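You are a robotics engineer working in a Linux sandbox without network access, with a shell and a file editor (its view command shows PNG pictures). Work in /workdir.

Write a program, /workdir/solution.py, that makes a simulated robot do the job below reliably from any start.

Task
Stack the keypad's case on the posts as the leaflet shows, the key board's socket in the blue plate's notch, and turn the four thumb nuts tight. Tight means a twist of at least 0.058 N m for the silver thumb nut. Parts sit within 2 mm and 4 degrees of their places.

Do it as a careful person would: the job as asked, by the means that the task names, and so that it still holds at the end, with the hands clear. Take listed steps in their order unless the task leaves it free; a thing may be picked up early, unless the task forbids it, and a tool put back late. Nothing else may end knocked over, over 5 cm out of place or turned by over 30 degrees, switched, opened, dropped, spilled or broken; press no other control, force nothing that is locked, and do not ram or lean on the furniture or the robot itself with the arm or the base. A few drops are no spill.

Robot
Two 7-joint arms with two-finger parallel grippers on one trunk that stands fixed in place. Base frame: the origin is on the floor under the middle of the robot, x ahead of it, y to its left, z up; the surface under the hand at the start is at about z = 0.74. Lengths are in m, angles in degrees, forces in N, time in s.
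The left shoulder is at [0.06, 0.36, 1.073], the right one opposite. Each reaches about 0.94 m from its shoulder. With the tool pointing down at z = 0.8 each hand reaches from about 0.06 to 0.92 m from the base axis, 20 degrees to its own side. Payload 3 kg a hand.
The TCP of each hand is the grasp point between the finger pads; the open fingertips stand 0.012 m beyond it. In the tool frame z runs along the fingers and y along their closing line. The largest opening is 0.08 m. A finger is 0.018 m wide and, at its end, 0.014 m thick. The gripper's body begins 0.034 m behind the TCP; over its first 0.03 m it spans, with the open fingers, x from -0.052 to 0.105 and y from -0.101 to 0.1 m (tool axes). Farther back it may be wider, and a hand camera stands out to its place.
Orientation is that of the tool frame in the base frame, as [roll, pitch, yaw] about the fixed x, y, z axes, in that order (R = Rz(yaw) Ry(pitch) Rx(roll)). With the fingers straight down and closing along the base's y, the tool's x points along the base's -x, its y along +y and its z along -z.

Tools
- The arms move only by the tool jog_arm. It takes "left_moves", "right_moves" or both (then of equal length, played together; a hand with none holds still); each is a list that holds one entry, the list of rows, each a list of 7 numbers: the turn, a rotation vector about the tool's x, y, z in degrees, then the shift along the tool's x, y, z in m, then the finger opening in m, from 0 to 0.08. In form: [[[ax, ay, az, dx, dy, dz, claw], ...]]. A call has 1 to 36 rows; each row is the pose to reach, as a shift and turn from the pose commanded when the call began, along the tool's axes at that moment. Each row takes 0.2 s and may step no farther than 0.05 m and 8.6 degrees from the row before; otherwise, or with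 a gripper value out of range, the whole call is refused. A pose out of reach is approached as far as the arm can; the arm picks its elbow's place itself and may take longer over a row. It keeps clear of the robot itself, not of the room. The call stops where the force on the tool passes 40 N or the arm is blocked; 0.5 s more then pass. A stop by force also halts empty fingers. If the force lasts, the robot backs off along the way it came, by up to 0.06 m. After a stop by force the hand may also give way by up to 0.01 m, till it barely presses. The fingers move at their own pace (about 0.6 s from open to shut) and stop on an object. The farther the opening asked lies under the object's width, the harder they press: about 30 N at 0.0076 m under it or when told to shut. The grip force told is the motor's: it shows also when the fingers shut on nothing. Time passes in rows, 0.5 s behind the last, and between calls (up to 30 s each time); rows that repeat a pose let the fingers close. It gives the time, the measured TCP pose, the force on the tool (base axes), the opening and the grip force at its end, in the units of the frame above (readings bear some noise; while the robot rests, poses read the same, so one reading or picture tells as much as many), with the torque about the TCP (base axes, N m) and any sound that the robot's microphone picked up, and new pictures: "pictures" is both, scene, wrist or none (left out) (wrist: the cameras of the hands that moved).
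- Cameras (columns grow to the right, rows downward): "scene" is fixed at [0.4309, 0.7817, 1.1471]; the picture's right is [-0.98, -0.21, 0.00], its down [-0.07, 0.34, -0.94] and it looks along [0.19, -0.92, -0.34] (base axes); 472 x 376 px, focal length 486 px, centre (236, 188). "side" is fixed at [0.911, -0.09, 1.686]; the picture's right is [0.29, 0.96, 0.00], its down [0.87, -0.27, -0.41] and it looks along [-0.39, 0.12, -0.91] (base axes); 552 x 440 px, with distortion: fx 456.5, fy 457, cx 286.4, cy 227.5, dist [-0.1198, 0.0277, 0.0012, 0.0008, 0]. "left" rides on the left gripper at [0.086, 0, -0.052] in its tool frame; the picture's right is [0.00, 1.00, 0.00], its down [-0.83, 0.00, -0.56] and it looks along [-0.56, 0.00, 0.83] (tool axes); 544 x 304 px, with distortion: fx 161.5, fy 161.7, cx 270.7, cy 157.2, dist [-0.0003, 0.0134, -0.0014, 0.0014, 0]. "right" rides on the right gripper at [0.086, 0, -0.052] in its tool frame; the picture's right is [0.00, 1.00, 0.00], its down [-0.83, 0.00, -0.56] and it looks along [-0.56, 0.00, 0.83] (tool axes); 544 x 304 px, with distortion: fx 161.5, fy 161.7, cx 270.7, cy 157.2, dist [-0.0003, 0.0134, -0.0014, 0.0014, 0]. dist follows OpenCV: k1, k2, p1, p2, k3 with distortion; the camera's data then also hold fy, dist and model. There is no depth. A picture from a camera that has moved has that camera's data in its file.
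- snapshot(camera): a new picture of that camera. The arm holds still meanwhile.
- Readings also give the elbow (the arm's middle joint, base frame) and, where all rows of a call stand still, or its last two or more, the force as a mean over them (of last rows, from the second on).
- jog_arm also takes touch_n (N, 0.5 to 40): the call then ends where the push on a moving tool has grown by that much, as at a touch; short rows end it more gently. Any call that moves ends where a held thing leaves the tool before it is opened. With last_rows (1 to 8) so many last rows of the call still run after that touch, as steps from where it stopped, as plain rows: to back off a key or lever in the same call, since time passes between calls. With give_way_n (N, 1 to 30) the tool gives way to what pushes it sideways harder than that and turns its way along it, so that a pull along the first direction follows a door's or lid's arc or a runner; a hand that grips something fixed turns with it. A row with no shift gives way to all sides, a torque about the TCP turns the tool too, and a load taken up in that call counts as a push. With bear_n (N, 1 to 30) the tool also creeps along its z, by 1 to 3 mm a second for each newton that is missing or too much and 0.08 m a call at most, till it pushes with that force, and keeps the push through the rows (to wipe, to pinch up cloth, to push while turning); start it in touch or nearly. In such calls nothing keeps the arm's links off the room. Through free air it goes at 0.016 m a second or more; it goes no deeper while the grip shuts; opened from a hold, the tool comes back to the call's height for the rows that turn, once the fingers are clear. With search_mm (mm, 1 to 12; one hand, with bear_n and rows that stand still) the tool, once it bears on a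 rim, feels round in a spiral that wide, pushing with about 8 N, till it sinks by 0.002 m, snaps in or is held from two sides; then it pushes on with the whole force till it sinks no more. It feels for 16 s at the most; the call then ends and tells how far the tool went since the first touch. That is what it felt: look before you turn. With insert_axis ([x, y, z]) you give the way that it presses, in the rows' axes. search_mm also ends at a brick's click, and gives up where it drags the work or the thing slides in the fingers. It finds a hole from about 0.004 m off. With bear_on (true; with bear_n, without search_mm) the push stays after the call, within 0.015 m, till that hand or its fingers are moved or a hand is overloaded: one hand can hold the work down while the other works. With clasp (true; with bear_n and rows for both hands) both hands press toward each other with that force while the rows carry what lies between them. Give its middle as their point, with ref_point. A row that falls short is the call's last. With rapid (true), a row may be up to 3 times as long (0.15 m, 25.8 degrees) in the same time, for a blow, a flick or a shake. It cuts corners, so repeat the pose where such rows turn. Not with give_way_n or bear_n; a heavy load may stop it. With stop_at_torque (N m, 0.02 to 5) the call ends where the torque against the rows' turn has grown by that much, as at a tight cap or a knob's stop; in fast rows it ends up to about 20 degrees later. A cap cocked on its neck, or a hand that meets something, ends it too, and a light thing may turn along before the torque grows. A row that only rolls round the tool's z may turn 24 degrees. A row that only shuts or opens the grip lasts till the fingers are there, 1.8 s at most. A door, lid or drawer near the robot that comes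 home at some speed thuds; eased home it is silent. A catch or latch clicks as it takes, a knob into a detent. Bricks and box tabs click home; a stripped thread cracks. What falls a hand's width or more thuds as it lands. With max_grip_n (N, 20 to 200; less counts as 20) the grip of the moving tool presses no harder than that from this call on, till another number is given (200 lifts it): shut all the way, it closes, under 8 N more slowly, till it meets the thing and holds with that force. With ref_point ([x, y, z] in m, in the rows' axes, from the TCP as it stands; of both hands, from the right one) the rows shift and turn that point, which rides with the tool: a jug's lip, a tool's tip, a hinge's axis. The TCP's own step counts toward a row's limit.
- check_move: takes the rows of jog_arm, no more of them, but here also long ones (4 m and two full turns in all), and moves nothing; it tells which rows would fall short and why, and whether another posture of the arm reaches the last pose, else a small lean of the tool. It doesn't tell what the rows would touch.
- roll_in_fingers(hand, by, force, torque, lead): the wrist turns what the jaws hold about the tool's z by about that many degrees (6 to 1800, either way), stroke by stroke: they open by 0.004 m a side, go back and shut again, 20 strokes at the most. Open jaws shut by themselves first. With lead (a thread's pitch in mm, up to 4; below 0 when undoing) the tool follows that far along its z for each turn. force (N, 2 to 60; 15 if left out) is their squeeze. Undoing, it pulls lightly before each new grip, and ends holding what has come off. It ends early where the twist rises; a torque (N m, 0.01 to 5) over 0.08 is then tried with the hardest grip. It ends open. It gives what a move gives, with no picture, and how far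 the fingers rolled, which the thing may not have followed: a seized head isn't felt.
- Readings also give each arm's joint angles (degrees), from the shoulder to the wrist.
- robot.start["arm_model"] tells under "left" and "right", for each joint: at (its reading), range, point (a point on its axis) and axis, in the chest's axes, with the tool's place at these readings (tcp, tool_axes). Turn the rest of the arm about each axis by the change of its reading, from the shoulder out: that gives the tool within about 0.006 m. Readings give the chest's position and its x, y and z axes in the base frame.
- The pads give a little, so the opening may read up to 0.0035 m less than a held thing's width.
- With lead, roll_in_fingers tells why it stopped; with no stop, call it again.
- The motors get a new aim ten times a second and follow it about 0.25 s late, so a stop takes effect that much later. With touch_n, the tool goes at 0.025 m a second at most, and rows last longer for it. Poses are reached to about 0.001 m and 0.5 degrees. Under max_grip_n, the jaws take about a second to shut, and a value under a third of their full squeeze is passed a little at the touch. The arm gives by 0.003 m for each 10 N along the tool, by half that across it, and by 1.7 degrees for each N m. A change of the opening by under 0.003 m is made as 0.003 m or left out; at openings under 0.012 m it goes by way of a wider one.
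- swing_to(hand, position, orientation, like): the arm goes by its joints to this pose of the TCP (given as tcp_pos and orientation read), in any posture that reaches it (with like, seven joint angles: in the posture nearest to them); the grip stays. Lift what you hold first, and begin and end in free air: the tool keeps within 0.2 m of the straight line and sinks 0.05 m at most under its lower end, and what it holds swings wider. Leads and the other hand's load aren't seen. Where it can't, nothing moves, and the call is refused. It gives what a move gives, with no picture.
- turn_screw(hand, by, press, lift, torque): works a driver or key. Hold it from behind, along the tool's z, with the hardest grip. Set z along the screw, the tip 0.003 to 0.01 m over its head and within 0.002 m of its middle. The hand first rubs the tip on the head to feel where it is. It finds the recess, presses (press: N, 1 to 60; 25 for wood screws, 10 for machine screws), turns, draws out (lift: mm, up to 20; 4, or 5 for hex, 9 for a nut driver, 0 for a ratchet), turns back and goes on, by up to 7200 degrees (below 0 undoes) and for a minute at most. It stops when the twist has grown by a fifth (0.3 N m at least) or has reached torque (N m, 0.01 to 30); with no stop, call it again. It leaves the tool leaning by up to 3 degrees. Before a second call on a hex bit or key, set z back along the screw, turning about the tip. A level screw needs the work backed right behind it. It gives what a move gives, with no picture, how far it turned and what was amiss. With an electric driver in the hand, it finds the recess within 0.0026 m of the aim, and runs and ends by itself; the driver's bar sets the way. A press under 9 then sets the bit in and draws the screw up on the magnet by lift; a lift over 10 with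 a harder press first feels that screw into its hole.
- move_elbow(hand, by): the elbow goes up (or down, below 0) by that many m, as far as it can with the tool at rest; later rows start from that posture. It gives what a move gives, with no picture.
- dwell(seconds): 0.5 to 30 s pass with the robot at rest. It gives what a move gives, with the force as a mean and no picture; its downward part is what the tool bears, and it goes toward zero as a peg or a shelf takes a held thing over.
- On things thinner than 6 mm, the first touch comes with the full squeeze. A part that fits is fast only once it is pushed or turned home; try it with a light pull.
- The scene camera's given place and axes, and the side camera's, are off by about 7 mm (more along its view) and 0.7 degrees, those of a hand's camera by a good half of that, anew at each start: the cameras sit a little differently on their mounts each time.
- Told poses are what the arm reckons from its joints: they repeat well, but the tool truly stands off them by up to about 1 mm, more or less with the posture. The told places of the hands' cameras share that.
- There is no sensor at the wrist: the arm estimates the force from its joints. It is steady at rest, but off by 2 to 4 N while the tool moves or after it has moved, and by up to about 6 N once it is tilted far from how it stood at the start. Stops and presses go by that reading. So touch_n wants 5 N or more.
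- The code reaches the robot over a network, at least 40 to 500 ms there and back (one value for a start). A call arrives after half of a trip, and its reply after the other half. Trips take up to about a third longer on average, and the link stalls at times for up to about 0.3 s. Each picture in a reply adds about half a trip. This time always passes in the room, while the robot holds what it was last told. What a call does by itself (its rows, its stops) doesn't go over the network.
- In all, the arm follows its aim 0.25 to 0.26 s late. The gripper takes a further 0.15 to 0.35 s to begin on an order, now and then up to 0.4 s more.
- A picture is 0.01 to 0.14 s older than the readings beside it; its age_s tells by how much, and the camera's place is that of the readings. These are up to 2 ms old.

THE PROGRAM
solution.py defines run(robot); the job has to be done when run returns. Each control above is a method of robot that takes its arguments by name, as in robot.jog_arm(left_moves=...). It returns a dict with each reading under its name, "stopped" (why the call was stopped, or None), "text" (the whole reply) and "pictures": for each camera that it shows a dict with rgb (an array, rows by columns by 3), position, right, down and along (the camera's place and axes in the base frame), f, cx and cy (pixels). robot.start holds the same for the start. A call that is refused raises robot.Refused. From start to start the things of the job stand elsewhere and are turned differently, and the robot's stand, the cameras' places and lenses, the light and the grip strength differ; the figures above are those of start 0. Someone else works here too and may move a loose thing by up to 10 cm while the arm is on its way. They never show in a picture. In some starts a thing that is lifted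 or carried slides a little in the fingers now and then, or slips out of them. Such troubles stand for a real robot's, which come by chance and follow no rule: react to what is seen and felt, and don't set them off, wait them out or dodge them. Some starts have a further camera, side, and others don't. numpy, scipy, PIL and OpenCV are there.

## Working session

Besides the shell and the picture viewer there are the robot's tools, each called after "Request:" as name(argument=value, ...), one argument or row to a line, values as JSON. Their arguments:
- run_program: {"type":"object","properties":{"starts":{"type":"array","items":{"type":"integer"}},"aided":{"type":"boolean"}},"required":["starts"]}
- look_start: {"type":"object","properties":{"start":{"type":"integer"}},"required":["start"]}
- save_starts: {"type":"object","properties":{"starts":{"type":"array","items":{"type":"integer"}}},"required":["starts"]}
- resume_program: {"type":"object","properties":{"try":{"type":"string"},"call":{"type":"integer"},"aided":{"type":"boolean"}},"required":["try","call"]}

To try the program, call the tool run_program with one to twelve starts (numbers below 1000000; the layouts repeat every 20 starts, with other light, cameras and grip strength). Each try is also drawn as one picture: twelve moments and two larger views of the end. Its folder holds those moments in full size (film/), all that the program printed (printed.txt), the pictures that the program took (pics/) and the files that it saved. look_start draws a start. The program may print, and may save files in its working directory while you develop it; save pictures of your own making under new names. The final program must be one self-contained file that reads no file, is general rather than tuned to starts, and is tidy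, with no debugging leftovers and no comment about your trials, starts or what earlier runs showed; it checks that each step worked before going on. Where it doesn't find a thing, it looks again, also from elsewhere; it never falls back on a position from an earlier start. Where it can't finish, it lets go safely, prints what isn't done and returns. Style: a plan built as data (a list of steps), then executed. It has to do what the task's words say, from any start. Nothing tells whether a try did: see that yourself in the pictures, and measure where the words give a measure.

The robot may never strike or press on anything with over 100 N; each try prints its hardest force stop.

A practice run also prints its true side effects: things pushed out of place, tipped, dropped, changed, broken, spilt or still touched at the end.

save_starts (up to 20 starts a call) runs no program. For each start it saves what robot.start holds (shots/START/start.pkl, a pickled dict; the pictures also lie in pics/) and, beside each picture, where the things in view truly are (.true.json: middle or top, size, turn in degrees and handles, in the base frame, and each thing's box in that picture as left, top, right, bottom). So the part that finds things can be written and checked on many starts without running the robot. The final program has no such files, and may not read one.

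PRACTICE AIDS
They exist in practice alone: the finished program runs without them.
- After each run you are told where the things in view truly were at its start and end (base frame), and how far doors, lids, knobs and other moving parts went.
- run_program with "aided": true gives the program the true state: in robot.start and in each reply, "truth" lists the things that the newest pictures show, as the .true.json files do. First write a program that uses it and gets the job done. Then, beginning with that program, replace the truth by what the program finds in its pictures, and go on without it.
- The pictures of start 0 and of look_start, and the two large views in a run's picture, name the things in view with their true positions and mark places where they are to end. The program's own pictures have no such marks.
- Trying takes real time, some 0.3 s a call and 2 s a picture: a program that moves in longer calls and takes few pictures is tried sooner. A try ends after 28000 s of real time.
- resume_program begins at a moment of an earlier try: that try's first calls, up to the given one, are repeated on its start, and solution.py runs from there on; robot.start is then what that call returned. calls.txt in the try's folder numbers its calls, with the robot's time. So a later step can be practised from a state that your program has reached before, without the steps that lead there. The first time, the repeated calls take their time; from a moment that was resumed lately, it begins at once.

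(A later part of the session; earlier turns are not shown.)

Request:
run_program(
  starts=[81,85,87,89,90,97,98,99,103,106,111,115],
  aided=true,
)

```text
start 81: the program ran to its end; ended at 2848 s after 942 calls; force stops 0; side effects: none; picture: runs/035_start81/film.png
truly, at the start (base frame, m): purple case plate middle [0.568, 0.231, 0.758], turned -90.0 degrees; blue case plate middle [0.652, -0.231, 0.758], turned -90.0 degrees; white key board middle [0.661, 0.1, 0.768], turned 78.0 degrees; teal case plate middle [0.484, -0.231, 0.758], turned -90.0 degrees; green case plate middle [0.652, 0.231, 0.758], turned -90.0 degrees; yellow case plate middle [0.652, -0.089, 0.758], turned -90.0 degrees; orange case plate middle [0.484, 0.231, 0.758], turned -90.0 degrees; red case plate middle [0.568, -0.231, 0.758], turned -90.0 degrees; grey foam pad middle [0.484, 0.104, 0.758], turned -90.0 degrees; silver thumb nut middle [0.465, -0.013, 0.756], turned -46.0 degrees; silver thumb nut middle [0.517, -0.025, 0.756], turned 38.0 degrees; silver thumb nut middle [0.469, -0.099, 0.756], turned -4.0 degrees; silver thumb nut middle [0.421, -0.144, 0.748], turned 18.0 degrees; leaflet middle [0.814, 0.053, 0.873], turned -89.0 degrees; brass bottom plate middle [0.568, 0.0, 0.767], turned -90.0 degrees; black kit board middle [0.568, 0.0, 0.749], turned -90.0 degrees
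truly, at the end (base frame, m): purple case plate middle [0.568, -0.001, 0.758], turned -90.0 degrees; blue case plate middle [0.568, 0.0, 0.76], turned -90.0 degrees; white key board middle [0.568, -0.001, 0.772], turned -90.0 degrees; teal case plate middle [0.568, 0.0, 0.765], turned -90.0 degrees; green case plate middle [0.568, 0.0, 0.768], turned -90.0 degrees; yellow case plate middle [0.568, -0.001, 0.771], turned -90.0 degrees; orange case plate middle [0.568, 0.0, 0.774], turned -90.0 degrees; red case plate middle [0.568, 0.0, 0.777], turned -90.0 degrees; grey foam pad middle [0.568, -0.001, 0.758], turned -89.0 degrees; silver thumb nut middle [0.548, -0.049, 0.785], turned -36.0 degrees; silver thumb nut middle [0.588, -0.049, 0.785], turned 88.0 degrees; silver thumb nut middle [0.588, 0.049, 0.785], turned 45.0 degrees; silver thumb nut middle [0.548, 0.049, 0.785], turned 52.0 degrees; green plug middle [0.534, 0.585, 0.745], turned -90.0 degrees; green cable middle [0.438, 0.635, 0.743]; green plug middle [0.534, 0.685, 0.745], turned -90.0 degrees
Trouble, trying to stack the foam pad: the fingers closed to 20.7 mm at the foam pad
Trouble, trying to put on nut 2 and turn it tight: the thumb nut has not stayed on its post
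Trouble, trying to put on nut 4 and turn it tight: the right hand did not arrive: stopped in row 11 (right hand): the held thing left the tool; the co
Done: the case is stacked and its four nuts are tight.

start 85: the program ran to its end; ended at 2133 s after 667 calls; force stops 0; side effects: none; picture: runs/035_start85/film.png
truly, at the start (base frame, m): purple case plate middle [0.718, 0.181, 0.758], turned -90.0 degrees; blue case plate middle [0.802, -0.281, 0.758], turned -90.0 degrees; white key board middle [0.767, 0.082, 0.766], turned 179.0 degrees; teal case plate middle [0.634, -0.281, 0.758], turned -90.0 degrees; green case plate middle [0.802, 0.181, 0.758], turned -90.0 degrees; yellow case plate middle [0.802, -0.139, 0.758], turned -90.0 degrees; orange case plate middle [0.634, 0.181, 0.758], turned -90.0 degrees; red case plate middle [0.718, -0.281, 0.758], turned -90.0 degrees; grey foam pad middle [0.634, 0.054, 0.758], turned -90.0 degrees; silver thumb nut middle [0.682, 0.071, 0.756], turned -116.0 degrees; silver thumb nut middle [0.681, 0.03, 0.756], turned 32.0 degrees; silver thumb nut middle [0.58, -0.001, 0.746], turned 102.0 degrees; silver thumb nut middle [0.593, -0.051, 0.746], turned -114.0 degrees; brass bottom plate middle [0.718, -0.05, 0.767], turned -90.0 degrees; black kit board middle [0.718, -0.05, 0.749], turned -90.0 degrees; leaflet middle [0.982, -0.079, 0.873], turned -91.0 degrees
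truly, at the end (base frame, m): purple case plate middle [0.717, -0.051, 0.758], turned -90.0 degrees; blue case plate middle [0.717, -0.051, 0.76], turned -90.0 degrees; white key board middle [0.718, -0.05, 0.772], turned -90.0 degrees; teal case plate middle [0.718, -0.05, 0.765], turned -90.0 degrees; green case plate middle [0.718, -0.05, 0.768], turned -90.0 degrees; yellow case plate middle [0.717, -0.05, 0.771], turned -90.0 degrees; orange case plate middle [0.718, -0.05, 0.773], turned -90.0 degrees; red case plate middle [0.717, -0.051, 0.776], turned -90.0 degrees; grey foam pad middle [0.718, -0.05, 0.758], turned -90.0 degrees; silver thumb nut middle [0.738, -0.001, 0.785], turned -127.0 degrees; silver thumb nut middle [0.738, -0.099, 0.785], turned -51.0 degrees; silver thumb nut middle [0.698, -0.099, 0.784], turned -59.0 degrees; silver thumb nut middle [0.698, -0.001, 0.784], turned -179.0 degrees; green cable middle [0.588, 0.585, 0.743]; green plug middle [0.684, 0.535, 0.745], turned -90.0 degrees
Trouble, trying to stack the key board: the key board is not seen in the fingers
Done: the case is stacked and its four nuts are tight.

start 87: the program ran to its end; ended at 1800 s after 572 calls; force stops 0; side effects: none; picture: runs/035_start87/film.png
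truly, at the start (base frame, m): purple case plate middle [0.618, 0.231, 0.758], turned -90.0 degrees; blue case plate middle [0.702, -0.231, 0.758], turned -90.0 degrees; white key board middle [0.702, 0.089, 0.768], turned -90.0 degrees; teal case plate middle [0.534, -0.231, 0.758], turned -90.0 degrees; green case plate middle [0.702, 0.231, 0.758], turned -90.0 degrees; yellow case plate middle [0.702, -0.089, 0.758], turned -90.0 degrees; orange case plate middle [0.534, 0.231, 0.758], turned -90.0 degrees; red case plate middle [0.618, -0.231, 0.758], turned -90.0 degrees; grey foam pad middle [0.534, 0.104, 0.758], turned -90.0 degrees; silver thumb nut middle [0.588, 0.096, 0.756], turned -9.0 degrees; silver thumb nut middle [0.534, -0.028, 0.756], turned -90.0 degrees; silver thumb nut middle [0.642, 0.099, 0.756], turned 87.0 degrees; silver thumb nut middle [0.619, -0.101, 0.756], turned -70.0 degrees; brass bottom plate middle [0.618, 0.0, 0.767], turned -90.0 degrees; black kit board middle [0.618, 0.0, 0.749], turned -90.0 degrees; leaflet middle [0.868, 0.003, 0.873], turned -94.0 degrees
truly, at the end (base frame, m): purple case plate middle [0.617, -0.001, 0.758], turned -90.0 degrees; blue case plate middle [0.618, 0.0, 0.76], turned -90.0 degrees; white key board middle [0.618, 0.0, 0.772], turned -90.0 degrees; teal case plate middle [0.618, -0.001, 0.765], turned -90.0 degrees; green case plate middle [0.618, 0.0, 0.768], turned -90.0 degrees; yellow case plate middle [0.618, 0.0, 0.771], turned -90.0 degrees; orange case plate middle [0.618, 0.0, 0.774], turned -90.0 degrees; red case plate middle [0.618, 0.0, 0.776], turned -90.0 degrees; grey foam pad middle [0.618, 0.0, 0.758], turned -91.0 degrees; silver thumb nut middle [0.637, -0.049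, 0.785], turned -31.0 degrees; silver thumb nut middle [0.597, -0.049, 0.784], turned 144.0 degrees; silver thumb nut middle [0.598, 0.049, 0.784], turned -22.0 degrees; silver thumb nut middle [0.638, 0.049, 0.785], turned -63.0 degrees; green cable middle [0.488, 0.635, 0.743]; green plug middle [0.584, 0.585, 0.745], turned -90.0 degrees; green plug middle [0.584, 0.685, 0.745], turned -90.0 degrees
Done: the case is stacked and its four nuts are tight.

start 89: the program ran to its end; ended at 1947 s after 729 calls; force stops 0; side effects: none; picture: runs/035_start89/film.png
truly, at the start (base frame, m): purple case plate middle [0.568, 0.231, 0.758], turned -90.0 degrees; blue case plate middle [0.652, -0.231, 0.758], turned -90.0 degrees; white key board middle [0.652, 0.089, 0.768], turned -90.0 degrees; teal case plate middle [0.484, -0.231, 0.758], turned -90.0 degrees; green case plate middle [0.652, 0.231, 0.758], turned -90.0 degrees; yellow case plate middle [0.652, -0.089, 0.758], turned -90.0 degrees; orange case plate middle [0.484, 0.231, 0.758], turned -90.0 degrees; red case plate middle [0.568, -0.231, 0.758], turned -90.0 degrees; grey foam pad middle [0.484, 0.104, 0.758], turned -90.0 degrees; silver thumb nut middle [0.524, 0.095, 0.756], turned 62.0 degrees; silver thumb nut middle [0.535, 0.153, 0.756], turned 1.0 degrees; silver thumb nut middle [0.424, 0.012, 0.746], turned 136.0 degrees; silver thumb nut middle [0.458, -0.102, 0.756], turned 89.0 degrees; leaflet middle [0.823, 0.075, 0.873], turned -84.0 degrees; brass bottom plate middle [0.568, 0.0, 0.767], turned -90.0 degrees; black kit board middle [0.568, 0.0, 0.749], turned -90.0 degrees
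truly, at the end (base frame, m): purple case plate middle [0.568, -0.001, 0.758], turned -90.0 degrees; blue case plate middle [0.568, -0.001, 0.76], turned -90.0 degrees; white key board middle [0.568, -0.001, 0.772], turned -90.0 degrees; teal case plate middle [0.568, -0.001, 0.765], turned -90.0 degrees; green case plate middle [0.568, 0.0, 0.768], turned -90.0 degrees; yellow case plate middle [0.568, 0.0, 0.77], turned -90.0 degrees; orange case plate middle [0.568, 0.0, 0.773], turned -90.0 degrees; red case plate middle [0.568, 0.0, 0.776], turned -90.0 degrees; grey foam pad middle [0.569, 0.0, 0.758], turned -91.0 degrees; silver thumb nut middle [0.588, -0.049, 0.785], turned 66.0 degrees; silver thumb nut middle [0.588, 0.049, 0.785], turned -171.0 degrees; silver thumb nut middle [0.548, -0.049, 0.784], turned 153.0 degrees; silver thumb nut middle [0.548, 0.049, 0.784], turned -21.0 degrees; green plug middle [0.534, 0.585, 0.745], turned -90.0 degrees; green cable middle [0.438, 0.635, 0.743]; second keyboard half middle [0.648, 0.637, 0.761], turned -90.0 degrees
Trouble, trying to stack the foam pad: the fingers closed to 20.4 mm at the foam pad
Trouble, trying to stack the foam pad: the fingers closed to 20.4 mm at the foam pad
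Trouble, trying to stack the foam pad: the fingers closed to 20.4 mm at the foam pad
Trouble, trying to stack the key board: the left hand did not arrive: stopped in row 4 (left hand): the held thing left the tool; the commanded pose i
Trouble, trying to stack the green plate: the fingers met something on their way down round the green plate
Trouble, trying to put on nut 4 and turn it tight: the left hand did not arrive: stopped in row 18 (left hand): the held thing left the tool; the comm
Done: the case is stacked and its four nuts are tight.

start 90: the program ran to its end; ended at 2038 s after 680 calls; force stops 0; side effects: none; picture: runs/035_start90/film.png
truly, at the start (base frame, m): purple case plate middle [0.718, 0.231, 0.758], turned -90.0 degrees; blue case plate middle [0.802, -0.231, 0.758], turned -90.0 degrees; white key board middle [0.843, 0.106, 0.759], turned 96.0 degrees; teal case plate middle [0.634, -0.231, 0.758], turned -90.0 degrees; green case plate middle [0.802, 0.231, 0.758], turned -90.0 degrees; yellow case plate middle [0.802, -0.089, 0.758], turned -90.0 degrees; orange case plate middle [0.634, 0.231, 0.758], turned -90.0 degrees; red case plate middle [0.718, -0.231, 0.758], turned -90.0 degrees; grey foam pad middle [0.634, 0.104, 0.758], turned -90.0 degrees; silver thumb nut middle [0.699, 0.095, 0.756], turned 120.0 degrees; silver thumb nut middle [0.634, -0.028, 0.756], turned -90.0 degrees; silver thumb nut middle [0.577, -0.015, 0.746], turned 122.0 degrees; silver thumb nut middle [0.82, 0.01, 0.756], turned -139.0 degrees; brass bottom plate middle [0.718, 0.0, 0.767], turned -90.0 degrees; black kit board middle [0.718, 0.0, 0.749], turned -90.0 degrees; green plug middle [0.684, 0.585, 0.745],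 turned -90.0 degrees
truly, at the end (base frame, m): purple case plate middle [0.717, -0.001, 0.758], turned -90.0 degrees; blue case plate middle [0.718, -0.001, 0.76], turned -90.0 degrees; white key board middle [0.718, -0.001, 0.772], turned -90.0 degrees; teal case plate middle [0.718, 0.0, 0.765], turned -90.0 degrees; green case plate middle [0.718, -0.001, 0.768], turned -90.0 degrees; yellow case plate middle [0.718, 0.0, 0.77], turned -90.0 degrees; orange case plate middle [0.718, 0.0, 0.773], turned -90.0 degrees; red case plate middle [0.718, 0.0, 0.776], turned -90.0 degrees; grey foam pad middle [0.718, 0.0, 0.758], turned -90.0 degrees; silver thumb nut middle [0.738, -0.049, 0.785], turned 97.0 degrees; silver thumb nut middle [0.738, 0.049, 0.785], turned -163.0 degrees; silver thumb nut middle [0.698, 0.049, 0.784], turned 120.0 degrees; silver thumb nut middle [0.698, -0.049, 0.784], turned 30.0 degrees; green cable middle [0.588, 0.635, 0.743]
Done: the case is stacked and its four nuts are tight.

start 97: the program ran to its end; ended at 1841 s after 596 calls; force stops 0; side effects: none; picture: runs/035_start97/film.png
truly, at the start (base frame, m): purple case plate middle [0.668, 0.131, 0.758], turned -90.0 degrees; blue case plate middle [0.752, -0.331, 0.758], turned -90.0 degrees; white key board middle [0.752, -0.011, 0.768], turned -90.0 degrees; teal case plate middle [0.584, -0.331, 0.758], turned -90.0 degrees; green case plate middle [0.752, 0.131, 0.758], turned -90.0 degrees; yellow case plate middle [0.752, -0.189, 0.758], turned -90.0 degrees; orange case plate middle [0.584, 0.131, 0.758], turned -90.0 degrees; red case plate middle [0.668, -0.331, 0.758], turned -90.0 degrees; grey foam pad middle [0.584,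 0.004, 0.758], turned -90.0 degrees; silver thumb nut middle [0.661, 0.018, 0.756], turned 29.0 degrees; silver thumb nut middle [0.654, -0.018, 0.756], turned -133.0 degrees; silver thumb nut middle [0.69, -0.226, 0.756], turned -161.0 degrees; silver thumb nut middle [0.524, -0.161, 0.746], turned 68.0 degrees; brass bottom plate middle [0.668, -0.1, 0.767], turned -90.0 degrees; black kit board middle [0.668, -0.1, 0.749], turned -90.0 degrees; leaflet middle [0.929, -0.174, 0.873], turned -87.0 degrees
truly, at the end (base frame, m): purple case plate middle [0.667, -0.099, 0.758], turned -90.0 degrees; blue case plate middle [0.667, -0.099, 0.76], turned -90.0 degrees; white key board middle [0.667, -0.099, 0.772], turned -90.0 degrees; teal case plate middle [0.668, -0.1, 0.765], turned -90.0 degrees; green case plate middle [0.668, -0.1, 0.768], turned -90.0 degrees; yellow case plate middle [0.667, -0.099, 0.771], turned -90.0 degrees; orange case plate middle [0.668, -0.099, 0.774], turned -90.0 degrees; red case plate middle [0.667, -0.099, 0.776], turned -90.0 degrees; grey foam pad middle [0.668, -0.099, 0.758], turned -89.0 degrees; silver thumb nut middle [0.688, -0.148, 0.785], turned -58.0 degrees; silver thumb nut middle [0.648, -0.05, 0.784], turned 113.0 degrees; silver thumb nut middle [0.688, -0.05, 0.785], turned 139.0 degrees; silver thumb nut middle [0.648, -0.148, 0.784], turned 116.0 degrees
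Done: the case is stacked and its four nuts are tight.

start 98: the program ran to its end; ended at 2500 s after 944 calls; force stops 0; side effects: none; picture: runs/035_start98/film.png
truly, at the start (base frame, m): purple case plate middle [0.668, 0.231, 0.758], turned -90.0 degrees; blue case plate middle [0.752, -0.231, 0.758], turned -90.0 degrees; white key board middle [0.71, 0.109, 0.765], turned 166.0 degrees; teal case plate middle [0.584, -0.231, 0.758], turned -90.0 degrees; green case plate middle [0.752, 0.231, 0.758], turned -90.0 degrees; yellow case plate middle [0.752, -0.089, 0.758], turned -90.0 degrees; orange case plate middle [0.584, 0.231, 0.758], turned -90.0 degrees; red case plate middle [0.668, -0.231, 0.758], turned -90.0 degrees; grey foam pad middle [0.584, 0.104, 0.758], turned -90.0 degrees; silver thumb nut middle [0.615, -0.002, 0.756], turned 163.0 degrees; silver thumb nut middle [0.569, -0.011, 0.756], turned 34.0 degrees; silver thumb nut middle [0.682, -0.096, 0.756], turned -119.0 degrees; silver thumb nut middle [0.543, -0.09, 0.746], turned 179.0 degrees; brass bottom plate middle [0.668, 0.0, 0.767], turned -90.0 degrees; black kit board middle [0.668, 0.0, 0.749], turned -90.0 degrees
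truly, at the end (base frame, m): purple case plate middle [0.668, 0.0, 0.758], turned -90.0 degrees; blue case plate middle [0.668, 0.0, 0.76], turned -90.0 degrees; white key board middle [0.668, 0.0, 0.772], turned -90.0 degrees; teal case plate middle [0.668, 0.0, 0.765], turned -90.0 degrees; green case plate middle [0.668, 0.0, 0.768], turned -90.0 degrees; yellow case plate middle [0.668, 0.0, 0.77], turned -90.0 degrees; orange case plate middle [0.668, 0.0, 0.773], turned -90.0 degrees; red case plate middle [0.668, 0.0, 0.776], turned -90.0 degrees; grey foam pad middle [0.667, 0.0, 0.758], turned -90.0 degrees; silver thumb nut middle [0.648, -0.049, 0.784], turned 21.0 degrees; silver thumb nut middle [0.688, 0.049, 0.785], turned -33.0 degrees; silver thumb nut middle [0.688, -0.049, 0.785], turned -136.0 degrees; silver thumb nut middle [0.648, 0.049, 0.784], turned 156.0 degrees; second keyboard half middle [0.748, 0.637, 0.761], turned -90.0 degrees
Trouble, trying to stack the green plate: the left hand did not arrive: stopped in row 3 (left hand): the held thing left the tool; the commanded pose
Trouble, trying to put on nut 3 and turn it tight: the thumb nut has not stayed on its post
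Trouble, trying to put on nut 3 and turn it tight: there is no clear grip on the thumb nut
Trouble, trying to put on nut 3 and turn it tight: the thumb nut has not stayed on its post
Trouble, trying to put on nut 4 and turn it tight: there is no clear grip on the thumb nut
Trouble, trying to put on nut 4 and turn it tight: there is no clear grip on the thumb nut
Done: the case is stacked and its four nuts are tight.

start 99: the program ran to its end; ended at 2272 s after 851 calls; force stops 0; side effects: none; picture: runs/035_start99/film.png
truly, at the start (base frame, m): purple case plate middle [0.618, 0.231, 0.758], turned -90.0 degrees; blue case plate middle [0.702, -0.231, 0.758], turned -90.0 degrees; white key board middle [0.702, 0.089, 0.768], turned -90.0 degrees; teal case plate middle [0.534, -0.231, 0.758], turned -90.0 degrees; green case plate middle [0.702, 0.231, 0.758], turned -90.0 degrees; yellow case plate middle [0.702, -0.089, 0.758], turned -90.0 degrees; orange case plate middle [0.534, 0.231, 0.758], turned -90.0 degrees; red case plate middle [0.618, -0.231, 0.758], turned -90.0 degrees; grey foam pad middle [0.534, 0.104, 0.758], turned -90.0 degrees; silver thumb nut middle [0.588, 0.108, 0.756], turned -105.0 degrees; silver thumb nut middle [0.547, 0.026, 0.756], turned -56.0 degrees; silver thumb nut middle [0.504, -0.029, 0.756], turned 86.0 degrees; silver thumb nut middle [0.564, -0.096, 0.756], turned -132.0 degrees; leaflet middle [0.878, -0.063, 0.873], turned -92.0 degrees; brass bottom plate middle [0.618, 0.0, 0.767], turned -90.0 degrees; black kit board middle [0.618, 0.0, 0.749], turned -90.0 degrees
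truly, at the end (base frame, m): purple case plate middle [0.617, 0.0, 0.758], turned -90.0 degrees; blue case plate middle [0.618, 0.0, 0.76], turned -90.0 degrees; white key board middle [0.618, 0.0, 0.772], turned -90.0 degrees; teal case plate middle [0.618, 0.0, 0.765], turned -90.0 degrees; green case plate middle [0.618, 0.0, 0.768], turned -90.0 degrees; yellow case plate middle [0.618, 0.0, 0.771], turned -90.0 degrees; orange case plate middle [0.618, 0.0, 0.773], turned -90.0 degrees; red case plate middle [0.618, 0.0, 0.776], turned -90.0 degrees; grey foam pad middle [0.617, 0.001, 0.758], turned -90.0 degrees; silver thumb nut middle [0.638, 0.049, 0.785], turned 68.0 degrees; silver thumb nut middle [0.638, -0.049, 0.785], turned -46.0 degrees; silver thumb nut middle [0.598, -0.049, 0.784], turned -36.0 degrees; silver thumb nut middle [0.598, 0.049, 0.784], turned 50.0 degrees; second keyboard half middle [0.698, 0.637, 0.761], turned -90.0 degrees
Trouble, trying to stack the teal plate: the right hand did not arrive: stopped in row 5 (right hand): the held thing left the tool; the commanded pos
Trouble, trying to put on nut 1 and turn it tight: the thumb nut has not stayed on its post
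Trouble, trying to put on nut 1 and turn it tight: the left hand did not arrive: stopped in row 16 (left hand): the held thing left the tool; the comm
Trouble, trying to put on nut 1 and turn it tight: the thumb nut has not stayed on its post
Done: the case is stacked and its four nuts are tight.

start 103: the program ran to its end; ended at 1873 s after 602 calls; force stops 0; side effects: none; picture: runs/035_start103/film.png
truly, at the start (base frame, m): purple case plate middle [0.718, 0.331, 0.758], turned -90.0 degrees; blue case plate middle [0.802, -0.131, 0.758], turned -90.0 degrees; white key board middle [0.758, 0.214, 0.765], turned 178.0 degrees; teal case plate middle [0.634, -0.131, 0.758], turned -90.0 degrees; green case plate middle [0.802, 0.331, 0.758], turned -90.0 degrees; yellow case plate middle [0.802, 0.011, 0.758], turned -90.0 degrees; orange case plate middle [0.634, 0.331, 0.758], turned -90.0 degrees; red case plate middle [0.718, -0.131, 0.758], turned -90.0 degrees; grey foam pad middle [0.634, 0.204, 0.758], turned -90.0 degrees; silver thumb nut middle [0.67, 0.186, 0.756], turned -101.0 degrees; silver thumb nut middle [0.658, 0.07, 0.756], turned -111.0 degrees; silver thumb nut middle [0.672, -0.008, 0.756], turned 100.0 degrees; silver thumb nut middle [0.586, 0.218, 0.748], turned 85.0 degrees; brass bottom plate middle [0.718, 0.1, 0.767], turned -90.0 degrees; black kit board middle [0.718, 0.1, 0.749], turned -90.0 degrees
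truly, at the end (base frame, m): purple case plate middle [0.717, 0.101, 0.758], turned -90.0 degrees; blue case plate middle [0.717, 0.1, 0.76], turned -90.0 degrees; white key board middle [0.718, 0.101, 0.772], turned -90.0 degrees; teal case plate middle [0.717, 0.1, 0.765], turned -90.0 degrees; green case plate middle [0.717, 0.101, 0.768], turned -90.0 degrees; yellow case plate middle [0.717, 0.1, 0.771], turned -90.0 degrees; orange case plate middle [0.717, 0.1, 0.774], turned -90.0 degrees; red case plate middle [0.717, 0.101, 0.777], turned -90.0 degrees; grey foam pad middle [0.716, 0.101, 0.758], turned -90.0 degrees; silver thumb nut middle [0.697, 0.149, 0.785], turned -173.0 degrees; silver thumb nut middle [0.737, 0.149, 0.785], turned -96.0 degrees; silver thumb nut middle [0.737, 0.051, 0.785], turned 136.0 degrees; silver thumb nut middle [0.697, 0.051, 0.785], turned 65.0 degrees; green cable middle [0.588, 0.735, 0.743]; green plug middle [0.684, 0.685, 0.745], turned -90.0 degrees
Done: the case is stacked and its four nuts are tight.

start 106: the program ran to its end; ended at 1685 s after 551 calls; force stops 0; side effects: none; picture: runs/035_start106/film.png
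truly, at the start (base frame, m): purple case plate middle [0.568, 0.231, 0.758], turned -90.0 degrees; blue case plate middle [0.652, -0.231, 0.758], turned -90.0 degrees; white key board middle [0.652, 0.089, 0.768], turned -90.0 degrees; teal case plate middle [0.484, -0.231, 0.758], turned -90.0 degrees; green case plate middle [0.652, 0.231, 0.758], turned -90.0 degrees; yellow case plate middle [0.652, -0.089, 0.758], turned -90.0 degrees; orange case plate middle [0.484, 0.231, 0.758], turned -90.0 degrees; red case plate middle [0.568, -0.231, 0.758], turned -90.0 degrees; grey foam pad middle [0.484, 0.104, 0.758], turned -90.0 degrees; silver thumb nut middle [0.512, -0.046, 0.756], turned 77.0 degrees; silver thumb nut middle [0.545, 0.089, 0.756], turned 13.0 degrees; silver thumb nut middle [0.546, -0.133, 0.756], turned -85.0 degrees; silver thumb nut middle [0.553, -0.098, 0.756], turned 18.0 degrees; brass bottom plate middle [0.568, 0.0, 0.767], turned -90.0 degrees; black kit board middle [0.568, 0.0, 0.749], turned -90.0 degrees; leaflet middle [0.823, -0.057, 0.873], turned -96.0 degrees
truly, at the end (base frame, m): purple case plate middle [0.568, 0.0, 0.758], turned -90.0 degrees; blue case plate middle [0.568, 0.001, 0.76], turned -90.0 degrees; white key board middle [0.568, 0.0, 0.772], turned -90.0 degrees; teal case plate middle [0.568, 0.0, 0.765], turned -90.0 degrees; green case plate middle [0.568, 0.0, 0.768], turned -90.0 degrees; yellow case plate middle [0.568, 0.001, 0.771], turned -90.0 degrees; orange case plate middle [0.568, 0.001, 0.774], turned -90.0 degrees; red case plate middle [0.567, 0.001, 0.777], turned -90.0 degrees; grey foam pad middle [0.568, 0.0, 0.758], turned -90.0 degrees; silver thumb nut middle [0.548, 0.05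, 0.785], turned 60.0 degrees; silver thumb nut middle [0.547, -0.048, 0.784], turned -125.0 degrees; silver thumb nut middle [0.588, -0.049, 0.785], turned -47.0 degrees; silver thumb nut middle [0.588, 0.049, 0.785], turned 13.0 degrees; green plug middle [0.534, 0.585, 0.745], turned -90.0 degrees; green cable middle [0.438, 0.635, 0.743]; second keyboard half middle [0.648, 0.637, 0.761], turned -90.0 degrees
Done: the case is stacked and its four nuts are tight.

start 111: the program ran to its end; ended at 2191 s after 774 calls; force stops 0; side effects: none; picture: runs/035_start111/film.png
truly, at the start (base frame, m): purple case plate middle [0.718, 0.281, 0.758], turned -90.0 degrees; blue case plate middle [0.802, -0.181, 0.758], turned -90.0 degrees; white key board middle [0.802, 0.139, 0.768], turned -90.0 degrees; teal case plate middle [0.634, -0.181, 0.758], turned -90.0 degrees; green case plate middle [0.802, 0.281, 0.758], turned -90.0 degrees; yellow case plate middle [0.802, -0.039, 0.758], turned -90.0 degrees; orange case plate middle [0.634, 0.281, 0.758], turned -90.0 degrees; red case plate middle [0.718, -0.181, 0.758], turned -90.0 degrees; grey foam pad middle [0.634, 0.154, 0.758], turned -90.0 degrees; silver thumb nut middle [0.675, 0.137, 0.756], turned -47.0 degrees; silver thumb nut middle [0.634, 0.022, 0.756], turned -90.0 degrees; silver thumb nut middle [0.611, 0.096, 0.756], turned -179.0 degrees; silver thumb nut middle [0.664, -0.07, 0.756], turned 24.0 degrees; brass bottom plate middle [0.718, 0.05, 0.767], turned -90.0 degrees; black kit board middle [0.718, 0.05, 0.749], turned -90.0 degrees
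truly, at the end (base frame, m): purple case plate middle [0.718, 0.049, 0.758], turned -90.0 degrees; blue case plate middle [0.718, 0.05, 0.76], turned -90.0 degrees; white key board middle [0.718, 0.05, 0.772], turned -90.0 degrees; teal case plate middle [0.718, 0.05, 0.765], turned -90.0 degrees; green case plate middle [0.717, 0.05, 0.768], turned -90.0 degrees; yellow case plate middle [0.718, 0.05, 0.771], turned -90.0 degrees; orange case plate middle [0.717, 0.05, 0.774], turned -90.0 degrees; red case plate middle [0.718, 0.05, 0.777], turned -90.0 degrees; grey foam pad middle [0.718, 0.05, 0.758], turned -90.0 degrees; silver thumb nut middle [0.737, 0.001, 0.785], turned -57.0 degrees; silver thumb nut middle [0.697, 0.001, 0.784], turned 158.0 degrees; silver thumb nut middle [0.738, 0.099, 0.785], turned -177.0 degrees; silver thumb nut middle [0.698, 0.099, 0.784], turned 171.0 degrees; green cable middle [0.588, 0.685, 0.743]
Trouble, trying to stack the green plate: the fingers met something on their way down round the green plate
Trouble, trying to put on nut 4 and turn it tight: the thumb nut has not stayed on its post
Trouble, trying to put on nut 4 and turn it tight: there is no clear grip on the thumb nut
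Trouble, trying to put on nut 4 and turn it tight: there is no clear grip on the thumb nut
Trouble, trying to put on nut 4 and turn it tight: there is no clear grip on the thumb nut
Done: the case is stacked and its four nuts are tight.

start 115: the program ran to its end; ended at 1788 s after 579 calls; force stops 0; side effects: none; picture: runs/035_start115/film.png
truly, at the start (base frame, m): purple case plate middle [0.718, 0.281, 0.758], turned -90.0 degrees; blue case plate middle [0.802, -0.181, 0.758], turned -90.0 degrees; white key board middle [0.802, 0.139, 0.768], turned -90.0 degrees; teal case plate middle [0.634, -0.181, 0.758], turned -90.0 degrees; green case plate middle [0.802, 0.281, 0.758], turned -90.0 degrees; yellow case plate middle [0.802, -0.039, 0.758], turned -90.0 degrees; orange case plate middle [0.634, 0.281, 0.758], turned -90.0 degrees; red case plate middle [0.718, -0.181, 0.758], turned -90.0 degrees; grey foam pad middle [0.634, 0.154, 0.758], turned -90.0 degrees; silver thumb nut middle [0.623, 0.084, 0.756], turned 144.0 degrees; silver thumb nut middle [0.634, 0.022, 0.756], turned -90.0 degrees; silver thumb nut middle [0.663, -0.037, 0.756], turned -54.0 degrees; silver thumb nut middle [0.657, -0.097, 0.756], turned -41.0 degrees; brass bottom plate middle [0.718, 0.05, 0.767], turned -90.0 degrees; black kit board middle [0.718, 0.05, 0.749], turned -90.0 degrees
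truly, at the end (base frame, m): purple case plate middle [0.718, 0.049, 0.758], turned -90.0 degrees; blue case plate middle [0.719, 0.049, 0.76], turned -90.0 degrees; white key board middle [0.719, 0.05, 0.772], turned -90.0 degrees; teal case plate middle [0.719, 0.05, 0.765], turned -90.0 degrees; green case plate middle [0.719, 0.05, 0.768], turned -90.0 degrees; yellow case plate middle [0.719, 0.05, 0.771], turned -90.0 degrees; orange case plate middle [0.719, 0.05, 0.774], turned -90.0 degrees; red case plate middle [0.719, 0.05, 0.776], turned -90.0 degrees; grey foam pad middle [0.719, 0.049, 0.758], turned -90.0 degrees; silver thumb nut middle [0.739, 0.001, 0.785], turned -8.0 degrees; silver thumb nut middle [0.699, 0.001, 0.784], turned 134.0 degrees; silver thumb nut middle [0.699, 0.099, 0.784], turned -119.0 degrees; silver thumb nut middle [0.739, 0.099, 0.785], turned -76.0 degrees; green cable middle [0.588, 0.685, 0.743]
Done: the case is stacked and its four nuts are tight.
```

```bash
cd /workdir && ls src tmp && wc -l src/*.py && ls runs | tail -30
```

```text
src:
a_base.py
b_vision.py
c_parts.py
d_nuts.py
e_hand.py
f_bench.py
g_grips.py
h_job.py
i_nuts.py
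z_plan.py

tmp:
a.png
all_.py
b.png
build.sh
cal1.py
cal2.py
cal3.py
collect0.py
debug.py
ed.py
evalfit.py
evalnut.py
evalspots.py
foam_t.py
grip2.py
grip_t.py
h_old.py
hand0.py
lib0.py
lib1.py
load.py
load_t.py
m.py
mkres.py
mounts.pkl
moves.py
nest_t.py
r0.txt
r1.txt
r2.txt
rec2.py
rec_t.py
res_state.py
right_t.py
sheet.py
sheet2.py
spots.txt
t1.py
t2.py
t_flip.py
t_near.py
t_res.py
t_slip.py
truths.py
v1.py
v2.py
v3.py
whole_t.py
   95 src/a_base.py
  217 src/b_vision.py
  188 src/c_parts.py
  114 src/d_nuts.py
  122 src/e_hand.py
  111 src/f_bench.py
  112 src/g_grips.py
  507 src/h_job.py
  158 src/i_nuts.py
   28 src/z_plan.py
 1652 total
025_start84
025_start86
025_start88
025_start91
025_start92
025_start93
025_start94
025_start95
025_start96
026_start91
027_start91
028_start91
029_start91
030_start91
031_start91
032_start91
033_start91
034_start91
035_start103
035_start106
035_start111
035_start115
035_start81
035_start85
035_start87
035_start89
035_start90
035_start97
035_start98
035_start99
```

```bash
cd /workdir && cat src/a_base.py src/e_hand.py
```

```text
from itertools import product

import cv2
import numpy as np
from scipy.spatial.transform import Rotation

MM = 0.001
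UP = np.array([0.0, 0.0, 1.0])


class Trouble(Exception):
    """A step did not work; the message says what was seen or felt."""


# ---------------------------------------------------------------- poses (4 x 4 matrices)

def pose(position=(0, 0, 0), rotation=np.eye(3)):
    matrix = np.eye(4)
    matrix[:3, :3], matrix[:3, 3] = rotation, position
    return matrix


def shift(x=0.0, y=0.0, z=0.0):
    return pose((x, y, z))


def turn(axis, degrees):
    return pose(rotation=Rotation.from_euler(axis, degrees, degrees=True).as_matrix())


def twist(six):
    """A shift in m followed by a rotation vector in radians, as a pose."""
    return pose(six[:3], cv2.Rodrigues(np.asarray(six[3:6], float))[0])


def inverse(matrix):
    back = matrix[:3, :3].T
    return pose(-back @ matrix[:3, 3], back)


def apply(matrix, points):
    return np.asarray(points) @ matrix[:3, :3].T + matrix[:3, 3]


def moved(matrix, position):
    return pose(position, matrix[:3, :3])


def raised(matrix, height):
    return shift(z=height) @ matrix


def unit(vectors):
    return vectors / (np.linalg.norm(vectors, axis=-1, keepdims=True) + 1e-12)


def wrap(degrees):
    return (degrees + 180) % 360 - 180


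def heading(vector):
    return np.degrees(np.arctan2(vector[1], vector[0]))


def angle(a, b):
    return np.degrees(np.arccos(np.clip(unit(a) @ unit(b), -1, 1)))


def rotation_vector(matrix):
    return Rotation.from_matrix(matrix[:3, :3]).as_rotvec(degrees=True)


def between(a, b, share):
    step = inverse(a) @ b
    return a @ twist(share * np.r_[step[:3, 3], np.radians(rotation_vector(step))])


def gap(a, b):
    """Distance in m and angle in degrees between two poses."""
    return np.linalg.norm(a[:3, 3] - b[:3, 3]), np.linalg.norm(rotation_vector(inverse(a) @ b))


DOWN = turn("y", 180)


def tool_pose(position, yaw=0.0, pitch=0.0):
    """Fingers down; at yaw 0 the camera looks along +x, and a positive pitch raises the camera."""
    return pose(position) @ turn("z", yaw) @ turn("y", pitch) @ DOWN


def yaw_and_lean(tool):
    """Splits a tool pose into its turn about the vertical and the lean that is left."""
    quaternion = Rotation.from_matrix((tool @ DOWN)[:3, :3]).as_quat()
    yaw = np.degrees(2 * np.arctan2(quaternion[2], quaternion[3]))
    return yaw, rotation_vector(tool @ DOWN @ turn("z", -yaw))


# ---------------------------------------------------------------- one arm

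WRIST_LENGTH = 0.207
WRIST_MIDDLE = -45


class Hand:
    """An arm with its gripper and camera. aim is the pose last commanded, tool the one last measured."""

    def __init__(self, robot, name):
        self.robot, self.name, self.side = robot, name, 1 if name == "left" else -1
        start = robot.start
        self.shoulder = np.array(start["chest position"]) + np.array(start["arm_model"][name]["point"][1]) @ start["chest axes"]
        self.rest = tool_pose((0.42, 0.48 * self.side, 1.0), -90 * self.side)
        self.read(start)
        self.aim, self.claw, self.mount = self.tool, 0.08, CAMERA_MOUNT
        self.load = self.held = self.taken_from = None
        self.cornered = False

    def read(self, reply):
        rotation = Rotation.from_euler("xyz", reply[self.name + "_orientation"], degrees=True).as_matrix()
        self.tool = pose(reply[self.name + "_tcp_pos"], rotation)
        self.width = reply[self.name + "_width"]
        self.squeeze = reply[self.name + "_finger_force"]
        self.elbow = np.array(reply[self.name + "_elbow"])
        self.wound = self.side if reply[self.name + "_joint angles"][6] > WRIST_MIDDLE else -self.side
        return reply["stopped"]

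    def middle_yaw(self, tool):
        """The yaw at which the wrist is in the middle of its range."""
        return heading(tool[:3, 3] - self.shoulder) - 57 * self.side

    def wrist_yaw(self, tool):
        """The tool's yaw as the wrist gets there; one near the ends of its range, by the end to which it is wound now."""
        middle = self.middle_yaw(tool)
        winding = wrap(yaw_and_lean(tool)[0] - middle)
        return middle + (winding if abs(winding) < 140 else winding % (360 * self.wound))

    def strain(self, tool):
        """Zero for a pose in easy reach, growing toward the limits of arm and wrist, infinite beyond them."""
        axis = tool[:3, 2]
        to_shoulder = self.shoulder - tool[:3, 3] + WRIST_LENGTH * axis
        stretch = np.hypot(np.linalg.norm(np.cross(to_shoulder, axis)) - 0.088, to_shoulder @ axis)
        winding = abs(wrap(yaw_and_lean(tool)[0] - self.middle_yaw(tool)))
        if not 0.2 < stretch < 0.709 or winding > 138:
            return np.inf
        return max(0, stretch - 0.66) / 0.015 + max(0, winding - 90) / 20 + stretch

    def line(self, start, goal, step):
        """Poses along a straight line; the hand turns the way that the wrist's range allows."""
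        (a, yaw0, lean0), (b, yaw1, lean1) = ((p[:3, 3], self.wrist_yaw(p), yaw_and_lean(p)[1]) for p in (start, goal))
        count = int(max(np.linalg.norm(b - a) / step, (abs(yaw1 - yaw0) + np.linalg.norm(lean1 - lean0)) / 7.5)) + 1
        return [twist(np.r_[a + t * (b - a), np.radians(lean0 + t * (lean1 - lean0))]) @ turn("z", yaw0 + t * (yaw1 - yaw0)) @ DOWN
                for t in np.arange(1, count + 1) / count]

    def jog(self, poses, **options):
        """One call's worth of poses; tells why they were stopped, if they were."""
        steps = [inverse(self.aim) @ p for p in poses]
        rows = [[*map(float, rotation_vector(s)), *map(float, s[:3, 3]), float(self.claw)] for s in steps]
        stopped = self.read(self.robot.jog_arm(**{self.name + "_moves": [rows]}, **options))
        off, askew = gap(poses[-1], self.tool)
        self.aim = between(poses[-1], self.tool, 1 if stopped or off > 3 * MM or askew > 3 else 0.7 if off > 1.2 * MM else 0.25)
        return stopped

    def play(self, poses, **options):
        """Runs the poses, making up for a small lag; tells why they were not reached, if they were not."""
        for first in range(0, len(poses), 22):
            chunk = poses[first:first + 22]
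            stopped = self.jog(chunk, **options)
            if not stopped and 5 * MM < gap(chunk[-1], self.tool)[0] < 12 * MM:
                stopped = self.jog(self.line(self.aim, chunk[-1], 4 * MM)[:22] + chunk[-1:], **options)
            off, askew = gap(chunk[-1], self.tool)
            if not stopped and (off > 5 * MM or askew > 3):
                self.cornered, stopped = True, f"it is {off / MM:.0f} mm and {askew:.0f} degrees off"
            if stopped:
                return stopped
        return None

    def follow(self, poses):
        """A move through free air, which has to arrive."""
        stopped = self.play(poses + poses[-1:])
        if stopped:
            raise Trouble(f"the {self.name} hand did not arrive: {stopped}")

    def go(self, goal, step=0.03):
        self.follow(self.line(self.aim, goal, step))

    def feel(self, goal, force=9, step=4 * MM):
        """Moves slowly, ending at a touch; tells how far from the goal the hand has ended."""
        self.play(self.line(self.aim, goal, step), touch_n=force)
        return gap(goal, self.tool)[0]

    def grip(self, opening):
        """Sets the fingers and waits for them; tells the opening reached."""
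        self.claw = float(np.clip(opening, 0, 0.08))
        if self.play([self.aim] * 4):
            self.play([self.aim] * 4)
        return self.width

    def holds(self):
        return self.width > 2.4 * MM and (self.width > self.claw + 0.4 * MM or self.squeeze > 1.5)

    def keep_elbow_up(self):
        """Over many moves the elbow wanders sideways, until it would leave the arm no room."""
        reach = self.tool[:3, 3] - WRIST_LENGTH * self.tool[:3, 2] - self.shoulder
        if angle(np.cross(reach, self.elbow - self.shoulder), np.cross(reach, UP)) > 25:
            self.read(self.robot.move_elbow(hand=self.name, by=0.3))
            self.aim = between(self.aim, self.tool, 1 if gap(self.aim, self.tool)[0] > 1.2 * MM else 0.25)

    def swing_back(self):
        """Frees an arm that has run into its limits, by going back to the posture that it began in."""
        position, orientation, joints = (self.robot.start[f"{self.name}_{key}"] for key in ("tcp_pos", "orientation", "joint angles"))
        try:
            self.read(self.robot.swing_to(hand=self.name, position=position, orientation=orientation, like=joints))
        except self.robot.Refused as refusal:
            print(f"The {self.name} arm cannot swing back: {refusal}")
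        self.aim, self.cornered = self.tool, False

    def look(self):
        return View(self.robot.snapshot(camera=self.name)["pictures"][self.name], self)
```

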